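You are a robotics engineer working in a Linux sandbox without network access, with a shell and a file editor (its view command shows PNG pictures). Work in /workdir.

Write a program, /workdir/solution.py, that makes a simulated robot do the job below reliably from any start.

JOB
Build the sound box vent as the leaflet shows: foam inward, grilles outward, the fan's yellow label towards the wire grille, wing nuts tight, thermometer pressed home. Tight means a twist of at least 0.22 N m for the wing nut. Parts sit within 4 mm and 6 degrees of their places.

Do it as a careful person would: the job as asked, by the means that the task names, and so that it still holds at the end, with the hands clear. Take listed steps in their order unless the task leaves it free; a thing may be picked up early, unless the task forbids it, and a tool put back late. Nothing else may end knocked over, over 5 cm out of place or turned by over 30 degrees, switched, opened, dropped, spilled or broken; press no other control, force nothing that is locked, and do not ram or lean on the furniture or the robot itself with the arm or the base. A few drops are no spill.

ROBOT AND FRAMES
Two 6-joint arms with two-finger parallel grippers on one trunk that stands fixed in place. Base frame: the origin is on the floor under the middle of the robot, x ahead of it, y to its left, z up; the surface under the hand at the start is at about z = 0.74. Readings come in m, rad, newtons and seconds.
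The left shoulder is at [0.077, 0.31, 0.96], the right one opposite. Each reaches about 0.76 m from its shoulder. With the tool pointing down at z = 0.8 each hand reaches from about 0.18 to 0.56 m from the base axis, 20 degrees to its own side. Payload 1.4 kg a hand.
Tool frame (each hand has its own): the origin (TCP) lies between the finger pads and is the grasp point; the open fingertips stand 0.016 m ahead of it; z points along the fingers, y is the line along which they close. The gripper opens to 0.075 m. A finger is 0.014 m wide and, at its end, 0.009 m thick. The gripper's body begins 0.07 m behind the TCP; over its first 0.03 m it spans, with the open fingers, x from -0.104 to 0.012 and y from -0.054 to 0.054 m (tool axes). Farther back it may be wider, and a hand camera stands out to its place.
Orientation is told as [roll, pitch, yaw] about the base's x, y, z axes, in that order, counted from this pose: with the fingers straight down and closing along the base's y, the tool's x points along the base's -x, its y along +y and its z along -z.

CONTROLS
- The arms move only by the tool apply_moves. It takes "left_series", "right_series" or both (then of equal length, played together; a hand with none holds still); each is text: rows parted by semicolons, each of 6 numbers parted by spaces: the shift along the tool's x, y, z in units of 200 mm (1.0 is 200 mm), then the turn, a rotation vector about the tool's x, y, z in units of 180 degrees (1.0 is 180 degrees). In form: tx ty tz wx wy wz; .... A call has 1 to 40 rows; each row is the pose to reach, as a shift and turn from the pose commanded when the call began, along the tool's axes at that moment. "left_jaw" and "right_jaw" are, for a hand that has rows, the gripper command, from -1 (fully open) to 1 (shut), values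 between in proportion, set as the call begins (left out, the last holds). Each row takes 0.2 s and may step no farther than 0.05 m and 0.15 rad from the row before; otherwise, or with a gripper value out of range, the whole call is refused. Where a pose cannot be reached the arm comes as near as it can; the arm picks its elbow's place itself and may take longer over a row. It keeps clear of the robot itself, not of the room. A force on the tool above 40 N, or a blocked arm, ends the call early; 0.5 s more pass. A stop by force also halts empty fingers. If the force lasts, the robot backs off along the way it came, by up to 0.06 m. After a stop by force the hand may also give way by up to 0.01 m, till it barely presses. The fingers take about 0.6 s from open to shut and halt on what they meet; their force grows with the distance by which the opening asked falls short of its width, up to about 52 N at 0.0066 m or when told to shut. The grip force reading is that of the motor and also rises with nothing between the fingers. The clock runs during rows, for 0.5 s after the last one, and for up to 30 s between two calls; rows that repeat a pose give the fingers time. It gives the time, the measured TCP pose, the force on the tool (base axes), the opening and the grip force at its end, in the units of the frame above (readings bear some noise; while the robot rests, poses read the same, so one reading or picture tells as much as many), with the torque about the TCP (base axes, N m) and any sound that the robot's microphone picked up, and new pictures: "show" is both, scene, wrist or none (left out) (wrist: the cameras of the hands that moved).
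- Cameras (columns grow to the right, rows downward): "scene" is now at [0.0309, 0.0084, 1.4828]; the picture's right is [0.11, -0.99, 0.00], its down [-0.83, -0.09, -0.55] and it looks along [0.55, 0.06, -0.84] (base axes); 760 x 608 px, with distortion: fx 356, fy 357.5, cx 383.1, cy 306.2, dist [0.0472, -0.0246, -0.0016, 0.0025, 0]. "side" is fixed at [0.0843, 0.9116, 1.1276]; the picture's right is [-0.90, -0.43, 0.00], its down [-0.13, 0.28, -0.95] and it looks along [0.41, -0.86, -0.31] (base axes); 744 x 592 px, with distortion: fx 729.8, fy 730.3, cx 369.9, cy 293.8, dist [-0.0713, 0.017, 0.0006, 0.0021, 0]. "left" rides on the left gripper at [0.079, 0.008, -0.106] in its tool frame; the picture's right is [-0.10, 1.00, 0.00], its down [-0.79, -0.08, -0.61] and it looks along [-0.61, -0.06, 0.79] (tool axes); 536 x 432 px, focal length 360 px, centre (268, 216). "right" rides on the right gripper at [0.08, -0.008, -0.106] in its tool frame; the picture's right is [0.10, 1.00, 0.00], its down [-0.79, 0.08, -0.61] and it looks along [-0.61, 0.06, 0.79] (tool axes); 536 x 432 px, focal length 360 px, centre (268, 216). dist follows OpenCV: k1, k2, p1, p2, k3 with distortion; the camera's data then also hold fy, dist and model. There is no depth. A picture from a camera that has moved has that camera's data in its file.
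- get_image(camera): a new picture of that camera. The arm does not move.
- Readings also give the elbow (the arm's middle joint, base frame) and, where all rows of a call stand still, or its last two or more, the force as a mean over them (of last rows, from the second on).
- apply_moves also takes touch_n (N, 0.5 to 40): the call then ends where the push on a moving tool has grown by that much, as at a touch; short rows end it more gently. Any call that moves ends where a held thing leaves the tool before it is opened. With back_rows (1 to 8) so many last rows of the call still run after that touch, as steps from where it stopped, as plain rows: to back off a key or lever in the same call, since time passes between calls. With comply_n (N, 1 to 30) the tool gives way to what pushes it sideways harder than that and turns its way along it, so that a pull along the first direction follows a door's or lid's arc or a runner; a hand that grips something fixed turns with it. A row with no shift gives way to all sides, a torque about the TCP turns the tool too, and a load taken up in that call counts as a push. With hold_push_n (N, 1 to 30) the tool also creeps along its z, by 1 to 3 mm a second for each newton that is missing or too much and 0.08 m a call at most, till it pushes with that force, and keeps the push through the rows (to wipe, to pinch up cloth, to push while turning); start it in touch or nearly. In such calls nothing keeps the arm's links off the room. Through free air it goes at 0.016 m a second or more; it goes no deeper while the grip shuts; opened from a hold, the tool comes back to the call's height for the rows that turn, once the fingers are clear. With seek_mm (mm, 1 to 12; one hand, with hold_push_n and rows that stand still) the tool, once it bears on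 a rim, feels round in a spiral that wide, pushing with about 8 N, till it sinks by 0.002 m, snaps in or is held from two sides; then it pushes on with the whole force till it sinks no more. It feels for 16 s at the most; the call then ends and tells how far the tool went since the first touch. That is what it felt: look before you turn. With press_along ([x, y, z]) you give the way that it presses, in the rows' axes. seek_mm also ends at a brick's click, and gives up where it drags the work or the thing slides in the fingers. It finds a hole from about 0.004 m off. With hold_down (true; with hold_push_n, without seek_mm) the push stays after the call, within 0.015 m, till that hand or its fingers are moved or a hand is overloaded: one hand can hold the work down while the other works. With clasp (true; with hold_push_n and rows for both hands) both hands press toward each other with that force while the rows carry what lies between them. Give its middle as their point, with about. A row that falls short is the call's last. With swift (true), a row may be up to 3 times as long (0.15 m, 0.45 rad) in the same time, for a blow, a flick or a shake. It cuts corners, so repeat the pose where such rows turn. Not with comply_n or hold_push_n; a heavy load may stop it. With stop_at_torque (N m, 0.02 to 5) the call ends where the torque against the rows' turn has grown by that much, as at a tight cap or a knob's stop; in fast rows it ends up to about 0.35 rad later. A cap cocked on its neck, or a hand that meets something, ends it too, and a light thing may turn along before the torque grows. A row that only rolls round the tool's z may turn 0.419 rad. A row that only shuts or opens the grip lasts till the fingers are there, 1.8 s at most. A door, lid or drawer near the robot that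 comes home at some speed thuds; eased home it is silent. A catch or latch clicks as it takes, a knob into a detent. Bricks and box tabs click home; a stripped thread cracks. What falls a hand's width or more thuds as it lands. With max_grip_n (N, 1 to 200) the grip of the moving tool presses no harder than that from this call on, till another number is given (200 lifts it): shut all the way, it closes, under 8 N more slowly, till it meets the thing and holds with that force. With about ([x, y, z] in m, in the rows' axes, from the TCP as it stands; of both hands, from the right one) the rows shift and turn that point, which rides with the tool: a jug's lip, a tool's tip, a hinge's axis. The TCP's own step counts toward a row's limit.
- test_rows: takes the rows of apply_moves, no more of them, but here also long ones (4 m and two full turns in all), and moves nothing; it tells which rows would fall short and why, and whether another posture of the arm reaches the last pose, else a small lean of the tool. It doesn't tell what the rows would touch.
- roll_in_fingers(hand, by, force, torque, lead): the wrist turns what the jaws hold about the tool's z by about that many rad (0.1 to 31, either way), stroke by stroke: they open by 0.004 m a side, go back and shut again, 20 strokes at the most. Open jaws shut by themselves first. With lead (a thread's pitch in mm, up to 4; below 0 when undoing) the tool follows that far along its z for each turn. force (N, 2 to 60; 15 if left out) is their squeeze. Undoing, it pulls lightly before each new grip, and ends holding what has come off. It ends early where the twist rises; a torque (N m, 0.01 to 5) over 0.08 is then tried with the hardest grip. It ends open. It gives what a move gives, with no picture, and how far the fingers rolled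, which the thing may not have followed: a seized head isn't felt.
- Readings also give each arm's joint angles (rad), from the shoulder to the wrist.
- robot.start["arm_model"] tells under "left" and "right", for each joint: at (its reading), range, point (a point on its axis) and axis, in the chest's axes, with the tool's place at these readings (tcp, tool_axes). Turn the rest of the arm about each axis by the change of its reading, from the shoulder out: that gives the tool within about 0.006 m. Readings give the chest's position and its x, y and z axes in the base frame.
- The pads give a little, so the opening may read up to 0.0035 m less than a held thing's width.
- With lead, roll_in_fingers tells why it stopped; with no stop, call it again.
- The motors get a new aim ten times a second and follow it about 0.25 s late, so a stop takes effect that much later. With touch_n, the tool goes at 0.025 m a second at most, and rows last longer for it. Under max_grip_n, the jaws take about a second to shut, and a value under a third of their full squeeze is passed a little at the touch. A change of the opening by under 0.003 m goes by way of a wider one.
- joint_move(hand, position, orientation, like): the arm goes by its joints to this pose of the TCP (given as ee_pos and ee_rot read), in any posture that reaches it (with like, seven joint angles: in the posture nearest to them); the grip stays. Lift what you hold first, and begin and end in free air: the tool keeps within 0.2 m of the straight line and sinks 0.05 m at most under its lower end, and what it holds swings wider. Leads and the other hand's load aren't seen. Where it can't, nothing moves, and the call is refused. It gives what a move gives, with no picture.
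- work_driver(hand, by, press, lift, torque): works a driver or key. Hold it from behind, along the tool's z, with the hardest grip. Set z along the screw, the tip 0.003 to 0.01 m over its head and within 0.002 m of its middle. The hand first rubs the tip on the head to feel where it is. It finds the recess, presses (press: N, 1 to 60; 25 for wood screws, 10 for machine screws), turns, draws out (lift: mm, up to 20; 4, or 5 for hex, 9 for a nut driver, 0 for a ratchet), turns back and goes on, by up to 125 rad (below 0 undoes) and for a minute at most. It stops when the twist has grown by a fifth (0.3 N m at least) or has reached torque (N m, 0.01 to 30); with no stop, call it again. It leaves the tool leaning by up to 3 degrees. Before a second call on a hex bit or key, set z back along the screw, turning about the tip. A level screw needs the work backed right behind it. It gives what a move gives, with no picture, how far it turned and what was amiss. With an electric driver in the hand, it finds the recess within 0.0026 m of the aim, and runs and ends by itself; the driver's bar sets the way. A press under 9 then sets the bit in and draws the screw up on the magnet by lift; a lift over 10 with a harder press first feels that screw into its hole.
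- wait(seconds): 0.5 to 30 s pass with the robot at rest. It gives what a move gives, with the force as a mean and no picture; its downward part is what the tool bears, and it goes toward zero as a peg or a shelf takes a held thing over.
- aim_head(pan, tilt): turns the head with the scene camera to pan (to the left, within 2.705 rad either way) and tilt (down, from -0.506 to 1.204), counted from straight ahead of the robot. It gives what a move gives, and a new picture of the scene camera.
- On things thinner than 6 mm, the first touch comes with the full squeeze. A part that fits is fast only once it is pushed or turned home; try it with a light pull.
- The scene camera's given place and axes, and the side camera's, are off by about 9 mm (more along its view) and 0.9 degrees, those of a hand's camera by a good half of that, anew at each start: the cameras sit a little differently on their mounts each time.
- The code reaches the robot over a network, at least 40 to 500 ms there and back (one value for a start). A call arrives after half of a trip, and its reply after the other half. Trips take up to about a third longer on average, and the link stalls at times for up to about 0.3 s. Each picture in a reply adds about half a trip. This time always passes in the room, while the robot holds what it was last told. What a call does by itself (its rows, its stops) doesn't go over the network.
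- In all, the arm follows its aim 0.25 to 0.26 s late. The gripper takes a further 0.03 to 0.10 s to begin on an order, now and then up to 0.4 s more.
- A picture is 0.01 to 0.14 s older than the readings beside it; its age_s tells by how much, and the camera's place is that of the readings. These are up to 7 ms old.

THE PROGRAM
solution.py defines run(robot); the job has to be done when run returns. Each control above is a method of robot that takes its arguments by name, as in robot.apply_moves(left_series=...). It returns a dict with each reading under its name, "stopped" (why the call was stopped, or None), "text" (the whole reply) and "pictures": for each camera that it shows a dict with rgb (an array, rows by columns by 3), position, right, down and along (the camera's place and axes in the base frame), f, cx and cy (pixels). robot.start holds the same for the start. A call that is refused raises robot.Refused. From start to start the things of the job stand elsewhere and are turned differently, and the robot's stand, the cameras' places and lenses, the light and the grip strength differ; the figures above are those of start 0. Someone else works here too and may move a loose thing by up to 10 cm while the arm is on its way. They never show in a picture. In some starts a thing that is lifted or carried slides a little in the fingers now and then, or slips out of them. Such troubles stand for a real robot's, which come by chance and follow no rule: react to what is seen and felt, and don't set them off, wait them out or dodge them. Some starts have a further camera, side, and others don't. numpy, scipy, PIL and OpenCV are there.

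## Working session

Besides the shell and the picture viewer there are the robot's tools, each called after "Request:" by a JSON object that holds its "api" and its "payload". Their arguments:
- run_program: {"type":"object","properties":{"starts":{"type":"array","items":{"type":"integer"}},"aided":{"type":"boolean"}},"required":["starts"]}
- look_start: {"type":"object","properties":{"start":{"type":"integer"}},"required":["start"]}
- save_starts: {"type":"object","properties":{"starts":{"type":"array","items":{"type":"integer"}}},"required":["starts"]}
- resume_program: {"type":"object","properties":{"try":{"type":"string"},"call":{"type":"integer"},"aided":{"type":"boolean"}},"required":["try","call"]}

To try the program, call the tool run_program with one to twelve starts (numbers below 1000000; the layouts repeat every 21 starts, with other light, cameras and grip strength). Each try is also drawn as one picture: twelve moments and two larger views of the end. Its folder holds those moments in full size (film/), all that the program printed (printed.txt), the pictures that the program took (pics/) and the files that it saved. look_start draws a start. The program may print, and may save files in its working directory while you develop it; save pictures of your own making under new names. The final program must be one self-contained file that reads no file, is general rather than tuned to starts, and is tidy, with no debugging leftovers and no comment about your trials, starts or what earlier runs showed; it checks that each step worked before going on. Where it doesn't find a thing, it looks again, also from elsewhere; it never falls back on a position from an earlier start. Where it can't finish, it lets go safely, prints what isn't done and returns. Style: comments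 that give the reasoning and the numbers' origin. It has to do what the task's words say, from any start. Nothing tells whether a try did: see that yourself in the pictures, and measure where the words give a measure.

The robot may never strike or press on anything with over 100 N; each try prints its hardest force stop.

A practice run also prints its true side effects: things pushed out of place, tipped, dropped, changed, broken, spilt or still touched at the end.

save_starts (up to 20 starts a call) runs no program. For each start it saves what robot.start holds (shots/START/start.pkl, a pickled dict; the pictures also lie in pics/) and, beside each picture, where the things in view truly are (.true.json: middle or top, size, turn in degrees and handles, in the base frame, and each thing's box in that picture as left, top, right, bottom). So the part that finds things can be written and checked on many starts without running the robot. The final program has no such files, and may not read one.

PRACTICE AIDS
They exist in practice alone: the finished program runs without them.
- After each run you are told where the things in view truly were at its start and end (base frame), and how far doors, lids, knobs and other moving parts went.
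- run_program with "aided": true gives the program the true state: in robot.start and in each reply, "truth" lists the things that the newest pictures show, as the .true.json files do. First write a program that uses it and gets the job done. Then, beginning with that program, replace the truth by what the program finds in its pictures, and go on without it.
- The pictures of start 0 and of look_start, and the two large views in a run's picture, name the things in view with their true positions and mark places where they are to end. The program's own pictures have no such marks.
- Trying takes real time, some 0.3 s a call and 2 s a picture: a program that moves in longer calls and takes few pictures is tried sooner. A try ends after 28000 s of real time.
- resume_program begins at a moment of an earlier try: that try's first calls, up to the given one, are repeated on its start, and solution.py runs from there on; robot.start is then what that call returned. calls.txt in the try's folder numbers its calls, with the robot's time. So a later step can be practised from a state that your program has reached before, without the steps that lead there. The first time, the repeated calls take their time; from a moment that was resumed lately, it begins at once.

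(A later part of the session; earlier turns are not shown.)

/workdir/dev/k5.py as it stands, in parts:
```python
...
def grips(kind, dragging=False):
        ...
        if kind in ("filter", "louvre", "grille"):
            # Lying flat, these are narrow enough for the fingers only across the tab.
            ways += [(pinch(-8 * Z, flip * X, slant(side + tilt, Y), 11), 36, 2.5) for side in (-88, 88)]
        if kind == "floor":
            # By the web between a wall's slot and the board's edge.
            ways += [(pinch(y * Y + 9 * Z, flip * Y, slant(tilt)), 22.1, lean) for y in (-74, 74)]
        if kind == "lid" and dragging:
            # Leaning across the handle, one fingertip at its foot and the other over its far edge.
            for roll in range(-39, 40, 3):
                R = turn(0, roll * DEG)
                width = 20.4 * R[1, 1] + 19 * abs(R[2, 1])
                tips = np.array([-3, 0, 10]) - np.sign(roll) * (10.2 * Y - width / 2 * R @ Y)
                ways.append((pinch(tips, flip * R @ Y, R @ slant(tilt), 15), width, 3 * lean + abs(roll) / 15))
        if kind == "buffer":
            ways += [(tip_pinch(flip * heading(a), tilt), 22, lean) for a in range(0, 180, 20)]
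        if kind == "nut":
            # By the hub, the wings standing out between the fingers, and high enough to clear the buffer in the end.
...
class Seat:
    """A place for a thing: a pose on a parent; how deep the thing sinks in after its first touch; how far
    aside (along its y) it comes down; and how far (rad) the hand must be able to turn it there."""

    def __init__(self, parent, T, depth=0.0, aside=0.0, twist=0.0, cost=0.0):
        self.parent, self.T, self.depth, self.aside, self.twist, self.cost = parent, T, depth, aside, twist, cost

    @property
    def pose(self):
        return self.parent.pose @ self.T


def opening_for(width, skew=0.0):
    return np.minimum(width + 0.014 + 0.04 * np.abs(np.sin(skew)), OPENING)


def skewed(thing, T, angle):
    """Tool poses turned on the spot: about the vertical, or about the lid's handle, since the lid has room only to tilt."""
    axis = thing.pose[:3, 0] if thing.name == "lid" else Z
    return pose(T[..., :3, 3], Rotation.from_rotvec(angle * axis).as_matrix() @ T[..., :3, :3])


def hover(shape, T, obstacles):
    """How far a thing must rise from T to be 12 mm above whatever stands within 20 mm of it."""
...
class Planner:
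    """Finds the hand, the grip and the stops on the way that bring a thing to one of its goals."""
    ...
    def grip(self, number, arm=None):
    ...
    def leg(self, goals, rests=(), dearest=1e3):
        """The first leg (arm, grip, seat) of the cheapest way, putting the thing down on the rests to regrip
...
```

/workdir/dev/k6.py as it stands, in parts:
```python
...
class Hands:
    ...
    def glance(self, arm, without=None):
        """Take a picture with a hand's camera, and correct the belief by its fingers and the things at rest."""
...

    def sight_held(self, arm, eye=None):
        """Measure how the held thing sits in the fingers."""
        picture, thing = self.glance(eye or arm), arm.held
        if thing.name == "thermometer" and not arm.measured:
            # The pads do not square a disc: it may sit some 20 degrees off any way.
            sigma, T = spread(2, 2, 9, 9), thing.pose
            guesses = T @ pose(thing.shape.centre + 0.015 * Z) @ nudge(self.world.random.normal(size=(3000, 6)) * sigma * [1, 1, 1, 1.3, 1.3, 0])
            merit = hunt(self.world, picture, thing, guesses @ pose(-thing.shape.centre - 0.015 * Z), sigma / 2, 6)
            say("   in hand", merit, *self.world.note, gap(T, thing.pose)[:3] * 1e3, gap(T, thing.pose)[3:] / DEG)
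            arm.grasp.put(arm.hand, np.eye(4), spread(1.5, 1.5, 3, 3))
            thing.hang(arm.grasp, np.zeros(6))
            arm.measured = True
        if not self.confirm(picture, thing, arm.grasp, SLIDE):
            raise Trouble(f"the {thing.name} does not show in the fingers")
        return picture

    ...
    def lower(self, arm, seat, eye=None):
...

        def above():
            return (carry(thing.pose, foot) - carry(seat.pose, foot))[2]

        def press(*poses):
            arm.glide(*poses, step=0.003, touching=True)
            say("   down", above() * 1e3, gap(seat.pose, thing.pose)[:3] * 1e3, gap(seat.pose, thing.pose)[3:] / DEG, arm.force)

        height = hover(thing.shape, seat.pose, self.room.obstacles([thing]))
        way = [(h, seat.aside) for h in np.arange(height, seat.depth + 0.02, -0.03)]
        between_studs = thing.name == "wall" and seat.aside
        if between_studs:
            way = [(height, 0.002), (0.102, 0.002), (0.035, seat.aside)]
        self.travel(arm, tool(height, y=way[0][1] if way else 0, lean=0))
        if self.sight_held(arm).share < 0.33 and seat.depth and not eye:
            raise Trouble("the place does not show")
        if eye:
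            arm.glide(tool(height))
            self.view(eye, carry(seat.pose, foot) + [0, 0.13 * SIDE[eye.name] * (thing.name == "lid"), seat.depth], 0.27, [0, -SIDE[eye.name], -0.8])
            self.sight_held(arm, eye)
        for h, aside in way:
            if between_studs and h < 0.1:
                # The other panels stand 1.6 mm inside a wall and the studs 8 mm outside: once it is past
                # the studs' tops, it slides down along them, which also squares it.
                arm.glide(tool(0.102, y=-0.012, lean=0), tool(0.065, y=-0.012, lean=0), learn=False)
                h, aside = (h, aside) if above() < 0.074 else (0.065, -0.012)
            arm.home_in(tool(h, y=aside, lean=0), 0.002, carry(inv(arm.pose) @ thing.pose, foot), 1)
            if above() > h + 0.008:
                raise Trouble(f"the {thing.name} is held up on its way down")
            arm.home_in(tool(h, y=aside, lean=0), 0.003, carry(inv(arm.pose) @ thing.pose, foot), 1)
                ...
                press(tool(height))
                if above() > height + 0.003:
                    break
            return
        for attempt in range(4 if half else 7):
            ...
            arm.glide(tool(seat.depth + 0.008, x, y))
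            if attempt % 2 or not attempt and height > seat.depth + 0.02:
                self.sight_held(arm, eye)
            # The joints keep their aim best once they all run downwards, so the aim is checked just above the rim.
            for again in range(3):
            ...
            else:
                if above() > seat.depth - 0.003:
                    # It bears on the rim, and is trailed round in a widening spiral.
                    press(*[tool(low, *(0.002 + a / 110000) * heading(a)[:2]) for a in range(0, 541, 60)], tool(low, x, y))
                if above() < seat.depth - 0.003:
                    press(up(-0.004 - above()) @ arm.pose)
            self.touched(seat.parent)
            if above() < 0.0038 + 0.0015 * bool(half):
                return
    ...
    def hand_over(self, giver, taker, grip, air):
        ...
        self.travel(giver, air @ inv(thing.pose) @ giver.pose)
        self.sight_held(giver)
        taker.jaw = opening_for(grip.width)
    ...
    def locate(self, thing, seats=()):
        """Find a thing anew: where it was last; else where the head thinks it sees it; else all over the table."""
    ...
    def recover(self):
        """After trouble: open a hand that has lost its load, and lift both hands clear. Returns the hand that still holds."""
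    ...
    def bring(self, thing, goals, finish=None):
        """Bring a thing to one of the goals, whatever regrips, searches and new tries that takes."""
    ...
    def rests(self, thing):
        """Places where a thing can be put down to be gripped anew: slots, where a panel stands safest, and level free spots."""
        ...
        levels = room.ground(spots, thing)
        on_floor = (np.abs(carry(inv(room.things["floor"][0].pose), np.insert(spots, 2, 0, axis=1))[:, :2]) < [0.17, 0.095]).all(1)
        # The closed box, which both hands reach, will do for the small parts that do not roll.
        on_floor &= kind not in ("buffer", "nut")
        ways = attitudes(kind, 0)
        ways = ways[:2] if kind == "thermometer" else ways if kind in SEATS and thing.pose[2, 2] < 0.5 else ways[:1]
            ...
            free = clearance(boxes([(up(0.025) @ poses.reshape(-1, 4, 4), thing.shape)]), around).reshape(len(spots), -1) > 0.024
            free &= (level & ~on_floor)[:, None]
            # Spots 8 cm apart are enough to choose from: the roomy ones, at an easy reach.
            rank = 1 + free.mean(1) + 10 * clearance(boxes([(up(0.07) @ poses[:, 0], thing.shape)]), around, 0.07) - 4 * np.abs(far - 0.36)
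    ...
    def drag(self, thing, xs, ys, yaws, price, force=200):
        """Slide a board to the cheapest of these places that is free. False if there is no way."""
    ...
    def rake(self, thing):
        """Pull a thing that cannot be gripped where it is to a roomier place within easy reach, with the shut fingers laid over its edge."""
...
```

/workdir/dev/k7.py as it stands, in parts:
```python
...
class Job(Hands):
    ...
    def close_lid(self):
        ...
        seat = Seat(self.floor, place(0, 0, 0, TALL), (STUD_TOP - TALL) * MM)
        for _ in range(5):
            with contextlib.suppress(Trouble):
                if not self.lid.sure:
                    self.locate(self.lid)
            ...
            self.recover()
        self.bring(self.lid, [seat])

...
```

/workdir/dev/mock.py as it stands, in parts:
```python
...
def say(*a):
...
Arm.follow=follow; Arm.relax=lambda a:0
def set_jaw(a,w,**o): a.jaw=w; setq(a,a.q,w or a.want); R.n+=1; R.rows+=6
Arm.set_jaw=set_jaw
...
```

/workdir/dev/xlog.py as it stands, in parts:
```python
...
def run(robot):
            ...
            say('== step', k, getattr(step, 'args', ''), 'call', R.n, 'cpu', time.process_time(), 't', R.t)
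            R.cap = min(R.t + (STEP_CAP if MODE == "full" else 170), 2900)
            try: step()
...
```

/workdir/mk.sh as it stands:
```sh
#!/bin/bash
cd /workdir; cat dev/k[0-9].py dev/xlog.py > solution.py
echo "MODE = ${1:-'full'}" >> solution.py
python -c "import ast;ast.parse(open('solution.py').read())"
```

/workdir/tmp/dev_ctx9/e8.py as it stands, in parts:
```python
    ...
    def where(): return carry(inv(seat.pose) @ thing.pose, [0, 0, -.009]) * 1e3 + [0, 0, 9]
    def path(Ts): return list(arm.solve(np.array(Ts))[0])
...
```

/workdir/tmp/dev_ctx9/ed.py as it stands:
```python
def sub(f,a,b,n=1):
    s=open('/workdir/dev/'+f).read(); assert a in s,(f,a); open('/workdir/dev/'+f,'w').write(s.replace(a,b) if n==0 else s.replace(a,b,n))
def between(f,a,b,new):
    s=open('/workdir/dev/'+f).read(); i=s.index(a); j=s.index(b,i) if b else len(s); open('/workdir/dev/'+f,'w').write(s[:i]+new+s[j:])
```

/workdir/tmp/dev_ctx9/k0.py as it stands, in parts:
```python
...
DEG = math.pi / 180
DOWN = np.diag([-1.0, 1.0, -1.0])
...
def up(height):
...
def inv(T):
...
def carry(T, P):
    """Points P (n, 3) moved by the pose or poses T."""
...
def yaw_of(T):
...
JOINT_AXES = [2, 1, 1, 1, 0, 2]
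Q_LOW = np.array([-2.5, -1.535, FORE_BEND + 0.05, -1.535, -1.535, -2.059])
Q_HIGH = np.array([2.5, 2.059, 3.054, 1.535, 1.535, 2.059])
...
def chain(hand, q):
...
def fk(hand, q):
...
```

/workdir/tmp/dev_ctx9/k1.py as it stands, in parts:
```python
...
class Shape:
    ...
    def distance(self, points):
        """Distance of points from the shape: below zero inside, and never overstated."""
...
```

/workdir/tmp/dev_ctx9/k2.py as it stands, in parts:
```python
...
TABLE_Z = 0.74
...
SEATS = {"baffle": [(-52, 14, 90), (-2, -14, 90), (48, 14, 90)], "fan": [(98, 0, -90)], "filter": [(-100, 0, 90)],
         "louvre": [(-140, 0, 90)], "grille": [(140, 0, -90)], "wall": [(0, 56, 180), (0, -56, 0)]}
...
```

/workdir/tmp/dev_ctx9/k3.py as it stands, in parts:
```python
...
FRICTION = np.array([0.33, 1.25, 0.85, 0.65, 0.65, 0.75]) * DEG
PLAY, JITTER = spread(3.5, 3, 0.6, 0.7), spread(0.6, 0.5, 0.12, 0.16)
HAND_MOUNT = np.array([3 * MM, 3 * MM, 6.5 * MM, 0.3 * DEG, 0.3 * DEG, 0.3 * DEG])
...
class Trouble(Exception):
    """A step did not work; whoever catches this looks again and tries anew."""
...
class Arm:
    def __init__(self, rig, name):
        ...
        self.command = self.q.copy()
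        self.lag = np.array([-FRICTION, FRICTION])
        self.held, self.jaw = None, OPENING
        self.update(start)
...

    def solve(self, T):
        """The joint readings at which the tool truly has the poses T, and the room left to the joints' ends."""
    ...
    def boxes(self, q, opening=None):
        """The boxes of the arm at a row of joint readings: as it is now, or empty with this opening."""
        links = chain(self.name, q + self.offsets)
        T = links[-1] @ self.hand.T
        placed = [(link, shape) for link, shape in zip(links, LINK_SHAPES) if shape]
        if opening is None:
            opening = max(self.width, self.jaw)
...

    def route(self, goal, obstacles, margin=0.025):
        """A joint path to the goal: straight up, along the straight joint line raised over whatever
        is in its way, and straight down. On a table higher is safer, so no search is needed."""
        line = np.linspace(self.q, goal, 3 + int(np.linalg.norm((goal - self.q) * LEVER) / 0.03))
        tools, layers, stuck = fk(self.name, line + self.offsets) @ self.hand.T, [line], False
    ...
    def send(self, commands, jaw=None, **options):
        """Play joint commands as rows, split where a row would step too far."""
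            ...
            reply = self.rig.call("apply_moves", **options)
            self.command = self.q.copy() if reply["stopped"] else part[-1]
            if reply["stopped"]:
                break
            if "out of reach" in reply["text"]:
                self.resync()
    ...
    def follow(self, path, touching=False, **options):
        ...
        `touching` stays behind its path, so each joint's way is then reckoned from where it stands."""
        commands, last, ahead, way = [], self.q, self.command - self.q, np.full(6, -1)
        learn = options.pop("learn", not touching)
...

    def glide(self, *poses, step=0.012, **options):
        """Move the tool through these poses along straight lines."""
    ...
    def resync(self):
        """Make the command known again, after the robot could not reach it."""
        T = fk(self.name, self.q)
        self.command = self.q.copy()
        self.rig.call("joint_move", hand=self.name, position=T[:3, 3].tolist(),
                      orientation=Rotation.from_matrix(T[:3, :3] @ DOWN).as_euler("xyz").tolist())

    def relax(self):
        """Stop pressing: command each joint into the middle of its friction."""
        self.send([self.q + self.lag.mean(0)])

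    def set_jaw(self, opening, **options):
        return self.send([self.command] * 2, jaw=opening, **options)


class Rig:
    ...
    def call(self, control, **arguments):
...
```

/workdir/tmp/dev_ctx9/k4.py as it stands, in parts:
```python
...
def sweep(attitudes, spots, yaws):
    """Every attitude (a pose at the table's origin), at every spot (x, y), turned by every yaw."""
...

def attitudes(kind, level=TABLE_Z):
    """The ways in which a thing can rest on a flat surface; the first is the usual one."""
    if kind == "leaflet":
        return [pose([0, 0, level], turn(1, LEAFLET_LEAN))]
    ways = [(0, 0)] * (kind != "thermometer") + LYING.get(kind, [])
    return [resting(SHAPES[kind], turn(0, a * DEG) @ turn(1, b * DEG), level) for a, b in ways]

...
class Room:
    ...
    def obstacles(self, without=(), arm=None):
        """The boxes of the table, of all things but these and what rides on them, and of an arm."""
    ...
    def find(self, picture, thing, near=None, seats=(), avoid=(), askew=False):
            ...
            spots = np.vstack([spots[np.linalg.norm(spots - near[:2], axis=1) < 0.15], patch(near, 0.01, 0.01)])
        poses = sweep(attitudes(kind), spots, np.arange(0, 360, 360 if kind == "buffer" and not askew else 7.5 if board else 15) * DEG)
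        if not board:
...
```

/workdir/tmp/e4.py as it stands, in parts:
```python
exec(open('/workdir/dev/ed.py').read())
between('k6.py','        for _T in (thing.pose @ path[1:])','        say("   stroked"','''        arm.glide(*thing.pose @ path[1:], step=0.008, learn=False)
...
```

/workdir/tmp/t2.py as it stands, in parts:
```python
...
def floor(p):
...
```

```bash
cd /workdir; mkdir -p tmp/dev_ctx10; cp dev/*.py tmp/dev_ctx10/; export OMP_NUM_THREADS=1 OPENBLAS_NUM_THREADS=1; python - <<'E'
exec(open('/workdir/dev/ed.py').read())
# load feed-forward
sub('k3.py','''PLAY, JITTER =''','''# The joints' stiffness (N m/rad) and the lid's weight (N), from how far the joints give under it: 20 mm in all, at a long reach.
STIFFNESS, LID_WEIGHT = np.array([80, 80, 80, 10, 10, 10]), 3.1
PLAY, JITTER =''')
sub('k3.py','''        self.lag = np.array([-FRICTION, FRICTION])
''','''        self.lag, self.borne = np.array([-FRICTION, FRICTION]), np.zeros(6)
''')
sub('k3.py','''    def route(self, goal, obstacles, margin=0.025):
        """A joint path to the goal: straight up, along the straight joint line raised over whatever
        is in its way, and straight down. On a table higher is safer, so no search is needed."""
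''','''    def route(self, goal, obstacles):
        """A joint path to the goal: straight up, along the straight joint line raised over whatever
        is in its way, and straight down. On a table higher is safer, so no search is needed."""
        margin = 0.04 if self.laden else 0.025
''')
sub('k3.py','''    def solve(self, T):''','''    @property
    def laden(self):
        """Whether the hand holds the lid; all other parts are light enough to pass for friction."""
        return bool(self.held) and self.held.name == "lid"

    def bearing(self, q):
        """How far each joint's command must run ahead to bear the load."""
        if not self.laden:
            return np.zeros(6)
        links = chain(self.name, q)
        load = (links[-1] @ inv(self.pose) @ self.held.pose)[:3, 3]
        return LID_WEIGHT / STIFFNESS * [link[:3, axis] @ np.cross(load - link[:3, 3], [0, 0, 1]) for link, axis in zip(links, JOINT_AXES)]

    def solve(self, T):''')
between('k3.py','''        commands, last, ahead, way = [], self.q''','''    def glide(self''','''        commands, last, ahead, way = [], self.q, self.command - self.q - self.borne, np.full(6, -1)
        free = options.pop("learn", not touching)
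        # Near full stretch the robot itself sets the joints some degrees off, which is no friction.
        learn = free and min(self.q[2], path[-1][2]) > 45 * DEG
        for q in path:
            since = self.q if touching else last
            moves = np.abs(q - since) > 0.04 * DEG
            way, last = np.where(moves, q > since, way), np.where(moves, q, since)
            ahead, self.borne = np.where(moves, self.lag[way, range(6)], ahead), self.bearing(last)
            commands.append(np.clip(last + ahead + self.borne, Q_LOW + 0.002, Q_HIGH - 0.002))
        reply = self.send(commands, **options)
        if reply["stopped"] and (free or "left the tool" in reply["stopped"]):
            self.resync()
            raise Trouble(reply["stopped"])
        for j in np.flatnonzero((way >= 0) & learn):
            short = self.command[j] - self.q[j] - self.borne[j]
            self.lag[way[j], j] += 0.4 * np.clip(short - self.lag[way[j], j], -0.6 * DEG, 0.6 * DEG)
        return reply

''')
sub('k3.py','''            self.command = self.q.copy() if reply["stopped"] else part[-1]
            if reply["stopped"]:
                break
''','''            self.command = part[-1]
            if reply["stopped"]:
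                self.command, self.borne = self.q.copy(), np.zeros(6)
                break
''')
between('k3.py','''        """Make the command known again''','''    def set_jaw''','''        """Make the command known again, after the robot could not reach it."""
        T = fk(self.name, self.q)
        self.command, self.borne = self.q.copy(), np.zeros(6)
        with contextlib.suppress(self.rig.robot.Refused):
            self.rig.call("joint_move", hand=self.name, position=T[:3, 3].tolist(),
                          orientation=Rotation.from_matrix(T[:3, :3] @ DOWN).as_euler("xyz").tolist())

    def relax(self):
        """Stop pressing: command each joint into the middle of its friction."""
        self.borne = np.zeros(6)
        self.send([self.q + self.lag.mean(0)])

''')
# lid drag: mild rolls only
sub('k5.py','for roll in range(-39, 40, 3):','for roll in range(-21, 22, 3):')
# the place must show
sub('k6.py','''        height = hover(thing.shape, seat.pose, self.room.obstacles([thing]))
        way =''','''        def look(hand):
            if self.sight_held(arm, hand).share < 0.3 and seat.depth and hand is (eye or arm):
                raise Trouble("the place does not show")

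        height = hover(thing.shape, seat.pose, self.room.obstacles([thing]))
        way =''')
sub('k6.py','''        if self.sight_held(arm).share < 0.33 and seat.depth and not eye:
            raise Trouble("the place does not show")
''','''        look(arm)
''')
sub('k6.py','''-0.8])
            self.sight_held(arm, eye)
''','''-0.8])
            look(eye)
''')
sub('k6.py','''seat.depth + 0.02:
                self.sight_held(arm, eye)
''','''seat.depth + 0.02:
                look(eye or arm)
''')
sub('k6.py','''    def sight_held(self, arm, eye=None):
        """Measure how the held thing sits in the fingers."""
        picture, thing = self.glance(eye or arm), arm.held''','''    def sight_held(self, arm, eye):
        """Measure, with the camera of the hand `eye`, how the held thing sits in the fingers."""
        picture, thing = self.glance(eye), arm.held''')
sub('k6.py','self.sight_held(giver)','self.sight_held(giver, giver)')
sub('k6.py','''                if above() > seat.depth - 0.003:
                    # It bears''','''                if above() > seat.depth - 0.003 - 0.001 * arm.laden:
                    # It bears''')
sub('k6.py','''                if above() < seat.depth - 0.003:
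                    press(up(-0.004 - above()) @ arm.pose)
''','''                # Down by steps of 14 mm (10 N at the most) while it follows: a lid may be on at one end only, and tilt.
                limit = seat.depth - 0.003
                while 0.001 < above() < limit:
                    limit = above() - 0.007
                    press(up(-min(above() + 0.004, 0.014)) @ arm.pose)
''')
# rests
sub('k6.py','''        on_floor = (np.abs(carry(inv(room.things["floor"][0].pose), np.insert(spots, 2, 0, axis=1))[:, :2]) < [0.17, 0.095]).all(1)
        # The closed box, which both hands reach, will do for the small parts that do not roll.
        on_floor &= kind not in ("buffer", "nut")
''','''        floor, rack = (room.things[board][0] for board in ("floor", "rack"))
        on_floor, on_rack = (board.shape.distance(carry(inv(board.pose), np.insert(spots, 2, board.pose[2, 3], axis=1))) < 0.01 for board in (floor, rack))
        # The closed box, which both hands reach, will do for the small parts that do not roll.
        on_floor &= kind not in ("buffer", "nut")
''')
sub('k6.py','''            free &= (level & ~on_floor)[:, None]
''','''            # On the rack only a wall, standing across the slots, is sure not to sink into one.
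            bridges = (kind == "wall") & (np.abs(poses[..., :3, 0] @ rack.pose[:3, 1]) > 0.25)
            free &= (level & ~on_floor)[:, None] & (bridges | ~on_rack[:, None])
''')
# leaning attitudes
sub('k4.py','''def attitudes(kind, level=TABLE_Z):
    """The ways in which a thing can rest on a flat surface; the first is the usual one."""''','''def attitudes(kind, level=TABLE_Z, leaning=False):
    """The ways in which a thing can rest on a flat surface, the usual one first; or a panel may also be leaning on something."""''')
sub('k4.py','''LYING.get(kind, [])
''','''LYING.get(kind, []) + [(a, 0) for a in (-56, -28, 28, 56) if leaning and kind in SEATS]
''')
sub('k4.py','poses = sweep(attitudes(kind), spots,','poses = sweep(attitudes(kind, leaning=askew), spots,')
between('k7.py','''        for _ in range(5):
            with contextlib.suppress(Trouble):
                if not self.lid.sure:''','''        self.bring(self.lid, [seat])''','''        raked = True
        for attempt in range(8):
            with contextlib.suppress(Trouble):
                if not self.lid.sure:
                    self.locate(self.lid)
                # At full stretch a hand aims badly, so the lid is first drawn near, and a strained grip is taken only in the end.
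                if Planner(self.room, self.lid).leg([seat], self.rests(self.lid), 14 + attempt if self.lid.pose[0, 3] < 0.56 else 6 + attempt):
                    break
                (x, y), self.lid.sure, raked = self.lid.pose[:2, 3], False, not raked
                if raked or not self.drag(self.lid, np.arange(0.48, x - 0.01, 0.005), y + np.arange(-4, 5) * 0.01, [yaw_of(self.floor.pose)],
                                          lambda T: 40 * T[:, 0, 3] - 10 * np.abs(T[:, 1, 3]), 6):
                    raked = True
                    self.rake(self.lid)
            self.recover()
''')
E
grep -n "def distance" -A6 dev/k1.py; cat mockall.sh; sed -n 1,200p dev/mock.py | cut -c1-220
```

```text
86:    def distance(self, points):
87-        """Distance of points from the shape: below zero inside, and never overstated."""
88-        return np.maximum.reduceat(points @ self.planes[:, :3].T + self.planes[:, 3], self.first, axis=-1).min(-1)
89-
90-
91-# ---------------------------------------------------------------------------------------------
92-# What is believed about the room: a tree of poses with one covariance (a Kalman filter).
#!/bin/bash
# mockall.sh verbose layouts...
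cd /workdir; export OMP_NUM_THREADS=1 OPENBLAS_NUM_THREADS=1; V=$1; shift
printf '%s\n' "$@" | xargs -P2 -I{} sh -c "python dev/mock.py $V {} > tmp/mock_{}.txt 2>&1"
for l in "$@"; do tail -1 tmp/mock_$l.txt | cut -c1-330; done
# kinematic dry run of the whole job on true layouts: python mock.py verbose layouts...
exec(open('/workdir/dev/lib.py').read()); exec(open('/workdir/dev/truth.py').read())
V=int(sys.argv[1]); _s=say; L=[]
def say(*a):
    if V>1 or 'TROUBLE' in a[0] or V and ('plan' in a[0] or 'meeting' in a[0]): _s(*a)
import types
def tell(*a): pass
MODE="full"
class R:
    n=0
    def __init__(s,l): s.start=pickle.load(open(f'/workdir/shots/{l}/start.pkl','rb'))
def setq(arm,q,w=None):
    arm.q=np.array(q); arm.command=arm.q.copy()
    if w is not None: arm.width=w
    for node,T in zip(arm.links+[arm.hand],arm_links(arm.name,arm.q)): node.read=T
    for node,side in zip(arm.fingers,(1,-1)): node.read=pose([0,side*arm.width/2,0])
def follow(arm,path,learn=True,jaw=None,**o):
    R.n+=1; R.rows+=len(path)+4
    if jaw is not None: arm.jaw=jaw
    setq(arm,path[-1],jaw if jaw else None if jaw is None else arm.want); return {'stopped':0,'t':0,arm.name+'_wrist_torque':[0,0,1]}
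Arm.follow=follow; Arm.relax=lambda a:0
def set_jaw(a,w,**o): a.jaw=w; setq(a,a.q,w or a.want); R.n+=1; R.rows+=6
Arm.set_jaw=set_jaw
_close=Hands.close
def close(s,arm,thing,grip,force=200): arm.want=grip.width; _close(s,arm,thing,grip,force); L.append(thing.name[:3]+arm.name[0].upper())
Hands.close=close
Hands.review=Job.inspect=lambda s:0; Hands.glance=lambda s,*a: types.SimpleNamespace(share=1); Hands.confirm=lambda s,*a: True; Hands.overview=lambda s: None
_find=Room.find; Room.find=lambda s,*a: 3; fit=lambda *a,**k: 1; hunt=lambda *a,**k: 1; World.note=(); Node.share=1
def locate(s,thing,seats=()):
    thing.sure=True
    arm=s.arms["left" if middle(thing)[1] > 0 else "right"]; s.view(arm,middle(thing),min(0.19 + thing.shape.radius, 0.32))
Hands.locate=locate
TRIES=2; SEED=int(os.environ.get('SEED',0)); ONLY=eval(os.environ.get('ONLY','None'))
TH={0:(.385,-.407,3,None),1:(.432,-.422,0,None),2:(.507,-.584,0,None),3:(.555,-.283,1,None),4:(.556,-.447,0,None),5:(.65,-.27,0,None),6:(.685,-.185,0,90),7:(.5,-.58,0,None),8:(.75,-.29,0,90),9:(.55,-.295,0,-90),
 10:(.685,-.19,0,None),11:(.635,-.128,0,0),12:(.64,-.56,0,-90),13:(.342,-.305,1,None),16:(.65,-.23,0,-90),18:(.378,-.55,0,None),19:(.74,-.103,0,180),20:(.383,-.39,0,None)}
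def build(l):
    job=Job(R(l)); job.seated={}; job.winders=[]; room=job.room; D=layout(l)
    pic=Picture(job.rig.robot.start['pictures']['scene'],job.rig.head); job.rig.head.read=camera_pose(job.rig.robot.start['pictures']['scene']); room.find_table(pic)
    for a in job.arms.values(): setq(a,ik(a.name,park_pose(a.name))[0]); a.camera.T=np.eye(4)
    def P(t,z): return flat_pose(*t['centre'][:2],z,t['yaw']*DEG)
    rack=room.add('rack',None,P(D['blue dust filter'][0],.758)); b=np.array([t['centre'] for t in D['rubber buffer']]); c=b.mean(0); d=b[b[:,1].argmax()]-b[b[:,1].argmin()]
    tray=room.add('tray',None,flat_pose(*c[:2],.778,math.atan2(d[1],d[0])-math.pi/2)@pose([.075,0,0]))
    for board,C in((rack,RACKED),(tray,ON_TRAY)):
        for n,pl in C.items():
            for at in pl: room.add(n,board,place(*at))
    job.floor=room.add('floor',None,P(D['vent floor'][0],.758)); job.lid=room.add('lid',None,P(D['vent lid'][0],.74))
    room.add('leaflet',None,flat_pose(job.lid.pose[0,3]+.115,job.lid.pose[1,3]+.07,.74,0)@pose(R=turn(1,LEAFLET_LEAN)))
    for n,k in(('fan','cooling fan'),('baffle','foam baffle')):
        for t in D[k]:
            T=P(t,0)@pose(R=turn(0,t['tilt']*DEG))@pose(R=turn(2,math.pi*(n=='fan'))); T[:3,3]=t['centre']-T[:3,:3]@SHAPES[n].centre; room.add(n,None,T)
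    rnd=np.random.default_rng(l+SEED); at=TH.get(l) or (*(tray.pose@pose([[.17,.06,0],[0,-.17,0],[.21,0,0]][l%3]))[:2,3],0,None)
    for k in range(400):
        T=flat_pose(0,0,0,rnd.uniform(0,7) if at[3] is None else (at[3]+rnd.normal()*25)*DEG)@attitudes('thermometer')[at[2] or SEED%2]; T[:2,3]+=at[:2]-carry(T,SHAPES['thermometer'].centre)[:2]+rnd.normal(size=2)*(.002+
        if clearance(boxes([(up(.004)@T[None],SHAPES['thermometer'])]),room.obstacles())[0]>-.001: break
    room.add('thermometer',None,T)
    return job
_meet=Planner.meeting
def meeting(s,goals):
    r=_meet(s,goals)
    if not r and V>1:
        for seat in [None]+goals[:2]:
            print('   why',s.thing.name,(seat.pose if seat else s.thing.pose)[:3,3],[[(int(np.isfinite(s.costs(a,seat,e)).sum())) for e in(0,1)] for a in s.arms])
        pass
    return r
class Stop(Exception): pass
Planner.meeting=meeting
_rake=Hands.rake
def rake(s,t): L.append('RAKE'); _rake(s,t)
Hands.rake=rake; _su=Hands.stand_up
def su(s,t):
    r=_su(s,t)
    if r: L.append('STAND'); t.put(None,flat_pose(.43,s.floor.pose[1,3]-.175,.752,0),np.zeros(6))
    return r
Hands.stand_up=su; Job.read_wings=lambda s,w: w.note(SEATED); _ho=Hands.hand_over
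def ho(s,*a): L.append('OVER'); _ho(s,*a)
Hands.hand_over=ho
_bring=Hands.bring
def tele(s,thing,goals,finish=None): thing.put(goals[0].parent,goals[0].T,SEATED); thing.sure=True
def upto(l,n):
    job=build(l); Hands.bring=tele
    for k,(_,step) in list(enumerate(job.steps()))[2:n]:
        if k==12: tele(job,job.lid,[Seat(job.floor,place(0,0,0,TALL))])
        elif k>16: job.room.things['nut'][(k-17)%4].put(job.floor,place(*STUDS[(k-17)%4],0,102),SEATED)
        elif k==2:
            try: step()
            except Trouble as e: print('drag',e)
        else: step()
    Hands.bring=_bring; return job
if __name__=='__main__' and len(sys.argv)>2:
  for l in map(int,sys.argv[2:]):
    R.n=R.rows=0; job=upto(l,ONLY[0] if ONLY else 0); L.clear(); t=time.time(); bad=[]
    for k,(_,step) in list(enumerate(job.steps()))[ONLY[0] if ONLY else 1:ONLY[1] if ONLY else None]:
        saved=job.world.save()
        try: step()
        except (Trouble,Stop,IndexError) as e:
            bad.append((k,str(e)))
            for a in job.arms.values(): a.held=None; setq(a,ik(a.name,park_pose(a.name))[0])
            if 2<k<17:
                job.world.restore(saved); Hands.bring=tele
                tele(job,job.lid,[Seat(job.floor,place(0,0,0,TALL))]) if k==12 else step()
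                Hands.bring=_bring
    print(l,' '.join(L),bad,'calls',R.n,'rows',R.rows,'cpu %.0f'%(time.time()-t),flush=True)
```

```bash
cd /workdir; export OMP_NUM_THREADS=1 OPENBLAS_NUM_THREADS=1; python - <<'E'
exec(open('/workdir/dev/ed.py').read())
sub('k3.py','''        load = (links[-1] @ inv(self.pose) @ self.held.pose)[:3, 3]
        return LID_WEIGHT / STIFFNESS * [''','''        load = (links[-1] @ inv(fk(self.name, self.q)) @ self.held.pose)[:3, 3]
        lifted = load[2] > TABLE_Z + 0.004
        return lifted * LID_WEIGHT / STIFFNESS * [''') if 0 else None
sub('k3.py','''        links = chain(self.name, q)
        load = (links[-1] @ inv(self.pose) @ self.held.pose)[:3, 3]
        return LID_WEIGHT / STIFFNESS * [link''','''        links = chain(self.name, q + self.offsets)
        load = (links[-1] @ self.hand.T @ inv(self.pose) @ self.held.pose)[:3, 3]
        weight = LID_WEIGHT * (load[2] > TABLE_Z + 0.004)
        return weight / STIFFNESS * [link''')
sub('k7.py','''                if Planner(self.room, self.lid).leg([seat], self.rests(self.lid), 14 + attempt if self.lid.pose[0, 3] < 0.56 else 6 + attempt):
                    break
''','''                arm, grip, _ = Planner(self.room, self.lid).leg([seat], self.rests(self.lid)) or [None] * 3
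                say("   elbow", arm and arm.solve(skewed(self.lid, self.lid.pose @ grip.pose, grip.skew))[0][2] / DEG)
                if arm and arm.solve(skewed(self.lid, self.lid.pose @ grip.pose, grip.skew))[0][2] > (42 - 3 * attempt) * DEG:
                    break
''')
E
sed -i "s/'plan' in a\[0\] or 'meeting' in a\[0\]/'plan' in a[0] or 'meeting' in a[0] or 'elbow' in a[0]/" dev/mock.py
time ONLY="(12,13)" ./mockall.sh 1 0 1 2 3 4 5 6 7 8 9 10 11 12 13 14 15 16 17 18 19 20; for l in 0 6 10 12; do grep -h "elbow\|plan" tmp/mock_$l.txt | cut -c1-140; done; grep -h elbow tmp/mock_*.txt | tr -d '\n' | sed 's/  */ /g; s/elbow//g'
```

```text
0 lidL lidL lidL [] calls 43 rows 489 cpu 6
1 lidL lidL [] calls 38 rows 404 cpu 4
2 lidR lidR [] calls 28 rows 317 cpu 3
3 lidL [] calls 17 rows 192 cpu 2
4 RAKE lidL lidL [] calls 45 rows 496 cpu 10
5 RAKE lidR lidR [] calls 47 rows 589 cpu 8
6 RAKE lidL lidL [] calls 45 rows 481 cpu 7
7 RAKE lidR lidR [] calls 45 rows 488 cpu 8
8 RAKE lidR [] calls 34 rows 387 cpu 6
9 lidR [] calls 27 rows 287 cpu 2
10 lidL lidL [] calls 38 rows 401 cpu 4
11 lidL lidL [] calls 38 rows 401 cpu 4
12 RAKE lidL lidL [] calls 46 rows 518 cpu 10
13 lidR lidR [] calls 38 rows 394 cpu 3
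14 lidR lidR [] calls 28 rows 306 cpu 4
15 lidL lidL [] calls 29 rows 341 cpu 5
16 lidL lidL [] calls 38 rows 423 cpu 4
17 RAKE RAKE lidR [] calls 21 rows 226 cpu 14
18 RAKE lidR lidR [] calls 45 rows 500 cpu 8
19 RAKE lidL lidL [] calls 45 rows 501 cpu 8
20 RAKE lidR [] calls 34 rows 382 cpu 6
  plan lid ((left [-3.0 0.0 32.0] [-0.5 -0.0 -0.8] rack415,298,-39) (left [-3.0 0.0 28.0] [0.1 0.0 -1.0] floor369,-12,-93)) 13.74 3 -8.00
   elbow 31.82
  plan drag [605.0 -3.0] 0.008 36 ([550.0 -23.0 87.0])
  plan lid ((left [3.1 1.9 26.4] [-0.4 -0.2 -0.9] table550,-23,87)) 27.73 2 0
  plan lid ((left [-3.0 0.0 28.0] [-0.5 -0.0 -0.8] rack415,298,-39) (left [-3.0 0.0 28.0] [0.1 0.0 -1.0] floor369,-12,-93)) 7.90 5 0
   elbow 41.96
  plan lid ((left [-3.0 0.0 28.0] [-0.5 -0.0 -0.8] rack415,298,-39) (left [-3.0 0.0 28.0] [0.1 0.0 -1.0] floor369,-12,-93)) 7.90 5 0
  plan lid ((left [-3.0 0.0 28.0] [0.1 0.0 -1.0] floor369,-12,-93)) 2.69 2 0
  plan drag [461.0 33.0] 0.008 60 ([410.0 33.0 -90.0])
  plan floor ((left [0.0 -74.0 9.0] [0.0 0.0 -1.0] table410,33,-90)) 19.12 2 0
   elbow None
  plan drag [707.0 44.0] 0.008 60 ([590.0 64.0 -90.0])
  plan rake lid left 7 8.72 [707.0 44.0 754.8] [-69.1 0.3] [0.7 -0.3 -0.6] 12.19
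   elbow None
  plan drag [637.9 44.3] 0.008 48 ([590.0 64.3 -90.0])
  plan lid ((left [-7.1 -3.3 28.1] [0.3 0.3 -0.9] table590,64,-90)) 29.57 2 0
  plan lid ((left [-3.0 0.0 32.0] [0.5 0.0 -0.8] floor410,33,-90)) 6.84 2 8.00
   elbow 53.42
  plan lid ((left [-3.0 0.0 32.0] [0.5 0.0 -0.8] floor410,33,-90)) 6.84 2 8.00
  plan drag [408.0 112.0] 0.008 60 ([365.0 102.0 -90.0])
  plan floor ((left [0.0 -74.0 9.0] [0.0 0.0 -1.0] table365,102,-90)) 17.26 2 0
   elbow None
  plan drag [660.0 121.0] 0.008 60 ([545.0 131.0 -90.0])
  plan lid ((left [-5.1 -3.5 28.5] [0.1 0.4 -0.9] table545,131,-90)) 26.90 2 0
  plan lid ((left [-3.0 0.0 28.0] [0.3 0.0 -1.0] floor365,102,-90)) 3.00 2 0
   elbow 63.29
  plan lid ((left [-3.0 0.0 28.0] [0.3 0.0 -1.0] floor365,102,-90)) 3.00 2 0
  plan drag [456.0 -28.0] 0.008 60 ([400.0 -28.0 -90.0])
  plan floor ((right [0.0 -74.0 9.0] [0.0 0.0 -1.0] table400,-28,-90)) 18.62 2 0
   elbow None
  plan drag [691.0 -3.0] 0.008 60 ([580.0 -43.0 -90.0])
  plan rake lid right 18 7.47 [691.0 -3.0 754.8] [-54.4 22.7] [0.8 0.1 -0.6] 23.40
   elbow None
  plan drag [636.6 19.7] 0.008 60 ([580.0 39.7 -90.0])
  plan lid ((left [-7.1 -3.3 28.1] [0.3 0.3 -0.9] table580,40,-90)) 29.09 2 0
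  plan lid ((left [-3.0 0.0 32.0] [0.5 0.0 -0.8] floor400,-28,-90)) 8.34 2 8.00
   elbow 47.16
  plan lid ((left [-3.0 0.0 32.0] [0.5 0.0 -0.8] floor400,-28,-90)) 8.34 2 8.00
  31.82  41.96  None  67.21  None  63.29  None  65.17  None  None  47.16  37.77  60.95  None  50.74  37.69  44.47  None  66.56  37.69  37.69  37.69  None  31.46  47.92  None  None  59.89  41.61  54.81  None  41.91  52.15  None  None  45.51  None  36.78  63.10  None  None  53.42  None  None  48.04  None  42.53  48.03
real	1m31.812s
user	2m43.787s
sys	0m13.464s
```

```bash
cd /workdir; time ONLY="(3,12)" ./mockall.sh 1 7 8 9 10 19 4; grep -h "plan baffle\|meeting\|TROUB" tmp/mock_10.txt tmp/mock_7.txt | cut -c1-200
```

```text
7 bafL bafL bafL bafL fanR filL louL louR griL walL walL walL [] calls 195 rows 2205 cpu 17
8 bafL bafL bafL bafL fanR filL louL louR griL walL walL walL [] calls 195 rows 2197 cpu 18
9 bafL bafL bafL OVER bafR fanR filL louL louR griL griR walL walL walL [] calls 207 rows 2429 cpu 20
10 bafL bafL bafL bafL fanR filL louL louL griL walL walL [] calls 178 rows 1962 cpu 16
19 bafL bafL bafL bafL fanR fanL fanL filL louL griL griL walL walL walL [] calls 218 rows 2357 cpu 18
4 bafL bafL bafL fanR fanR filL louL louL griL walL walL walL [] calls 192 rows 2056 cpu 16
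  plan baffle ((left [0.0 0.0 72.3] [0.1 0.0 -1.0] floor379,54,-0)) 2.46 2 0
  plan baffle ((left [0.0 0.0 72.3] [0.1 0.0 -1.0] floor351,104,-0)) 2.64 2 0
  plan baffle ((left [-19.0 0.0 72.3] [0.9 0.0 -0.4] table395,600,0) (left [0.0 0.0 72.3] [0.1 0.0 -1.0] floor379,154,-0)) 12.08 3 -24.00
  plan baffle ((left [0.0 0.0 72.3] [0.1 0.0 -1.0] floor379,154,-0)) 2.62 2 0
  plan baffle ((left [0.0 0.0 72.3] [-0.4 -0.0 -0.9] floor419,-76,180)) 3.05 2 0
  plan baffle ((left [-19.0 0.0 72.3] [0.5 0.0 -0.8] floor391,-26,0)) 4.33 2 0
  plan baffle ((left [5.1 0.0 84.4] [-1.0 0.0 -0.3] table445,450,160) (left [0.0 0.0 72.3] [-0.1 -0.0 -1.0] floor419,24,180)) 14.72 3 24.00
  plan baffle ((left [0.0 0.0 72.3] [-0.1 -0.0 -1.0] floor419,24,180)) 2.67 2 0
real	1m3.018s
user	1m49.031s
sys	0m10.355s
```

```bash
cd /workdir; sed -i 's/else 170), 2900/else 270), 2900/' dev/xlog.py; ./mk.sh "(1,2,8,9,12,13,17,24)"; python -c "import ast;ast.parse(open('solution.py').read())"
```

```text
(no output)
```

Request:
{"api": "run_program", "payload": {"starts": [216,220], "aided": true}}

```text
start 216: the program ran to its end; ended at 837 s after 272 calls; force stops 0; side effects: none; picture: runs/030_start216/film.png
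truly, at the start (base frame, m): vent floor middle [0.461, 0.033, 0.807], turned -90.0 degrees; side wall middle [0.564, 0.436, 0.797], turned -1.0 degrees; side wall middle [0.563, 0.381, 0.797], turned -1.0 degrees; foam baffle middle [0.457, 0.323, 0.797], turned -1.0 degrees; foam baffle middle [0.433, 0.516, 0.788], turned -34.0 degrees; foam baffle middle [0.621, 0.557, 0.788], turned 16.0 degrees; louvre panel middle [0.442, 0.265, 0.797], turned -1.0 degrees; wire grille panel middle [0.678, 0.259, 0.797], turned -1.0 degrees; blue dust filter middle [0.56, 0.264, 0.797], turned -1.0 degrees; cooling fan middle [0.57, -0.203, 0.818], turned 113.0 degrees; vent lid middle [0.707, 0.044, 0.755], turned -94.0 degrees; rubber buffer middle [0.417, -0.189, 0.782], turned -90.0 degrees; rubber buffer middle [0.417, -0.244, 0.782], turned -90.0 degrees; rubber buffer middle [0.418, -0.299, 0.782], turned -90.0 degrees; rubber buffer middle [0.418, -0.354, 0.782], turned -90.0 degrees; wing nut middle [0.477, -0.189, 0.787], turned 0.0 degrees
truly, at the end (base frame, m): vent floor middle [0.416, 0.022, 0.807], turned -92.0 degrees; side wall middle [0.564, 0.436, 0.797], turned -1.0 degrees; side wall middle [0.563, 0.381, 0.797], turned -1.0 degrees; foam baffle middle [0.457, 0.323, 0.797], turned -1.0 degrees; foam baffle middle [0.433, 0.516, 0.788], turned -34.0 degrees; foam baffle middle [0.621, 0.557, 0.788], turned 16.0 degrees; louvre panel middle [0.421, 0.163, 0.795], turned 179.0 degrees; wire grille panel middle [0.411, -0.12, 0.795], turned -2.0 degrees; blue dust filter middle [0.56, 0.264, 0.797], turned -1.0 degrees; cooling fan middle [0.57, -0.203, 0.818], turned 113.0 degrees; vent lid middle [0.414, 0.021, 0.865], turned -92.0 degrees; rubber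 buffer middle [0.338, -0.114, 0.852], turned 157.0 degrees; rubber buffer middle [0.417, -0.244, 0.782], turned -90.0 degrees; rubber buffer middle [0.418, -0.299, 0.782], turned -90.0 degrees; rubber buffer middle [0.418, -0.354, 0.782], turned -90.0 degrees; wing nut middle [0.338, -0.113, 0.866], turned -27.0 degrees

start 220: the program ran to its end; ended at 499 s after 163 calls; force stops 0; side effects: none; picture: runs/030_start220/film.png
truly, at the start (base frame, m): vent floor middle [0.408, 0.112, 0.807], turned -92.0 degrees; side wall middle [0.51, 0.497, 0.797], turned 0.0 degrees; side wall middle [0.51, 0.442, 0.797], turned 0.0 degrees; foam baffle middle [0.405, 0.382, 0.797], turned 0.0 degrees; foam baffle middle [0.431, 0.572, 0.788], turned -13.0 degrees; foam baffle middle [0.781, 0.354, 0.788], turned 19.0 degrees; louvre panel middle [0.392, 0.323, 0.797], turned 0.0 degrees; wire grille panel middle [0.628, 0.323, 0.797], turned 0.0 degrees; blue dust filter middle [0.51, 0.325, 0.797], turned 0.0 degrees; cooling fan middle [0.547, -0.162, 0.818], turned 10.0 degrees; vent lid middle [0.66, 0.121, 0.755], turned -90.0 degrees; rubber buffer middle [0.396, -0.146, 0.782], turned -80.0 degrees; rubber buffer middle [0.406, -0.2, 0.782], turned -80.0 degrees; rubber buffer middle [0.416, -0.254, 0.782], turned -80.0 degrees; rubber buffer middle [0.426, -0.308, 0.782], turned -80.0 degrees; wing nut middle [0.455, -0.135, 0.787], turned 10.0 degrees
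truly, at the end (base frame, m): vent floor middle [0.371, 0.11, 0.807], turned -91.0 degrees; side wall middle [0.51, 0.505, 0.797], turned 0.0 degrees; side wall middle [0.51, 0.443, 0.797], turned 0.0 degrees; foam baffle middle [0.384, 0.062, 0.795], turned 0.0 degrees; foam baffle middle [0.357, 0.112, 0.795], turned -1.0 degrees; foam baffle middle [0.358, 0.613, 0.788], turned -20.0 degrees; louvre panel middle [0.392, 0.324, 0.797], turned 0.0 degrees; wire grille panel middle [0.627, 0.323, 0.797], turned 1.0 degrees; blue dust filter middle [0.509, 0.325, 0.797], turned -1.0 degrees; cooling fan middle [0.547, -0.162, 0.818], turned 10.0 degrees; vent lid middle [0.66, 0.121, 0.755], turned -90.0 degrees; rubber buffer middle [0.396, -0.146, 0.782], turned -80.0 degrees; rubber buffer middle [0.406, -0.2, 0.782], turned -80.0 degrees; rubber buffer middle [0.416, -0.254, 0.782], turned -80.0 degrees; rubber buffer middle [0.426, -0.308, 0.782], turned -80.0 degrees; wing nut middle [0.455, -0.135, 0.787], turned 10.0 degrees
```

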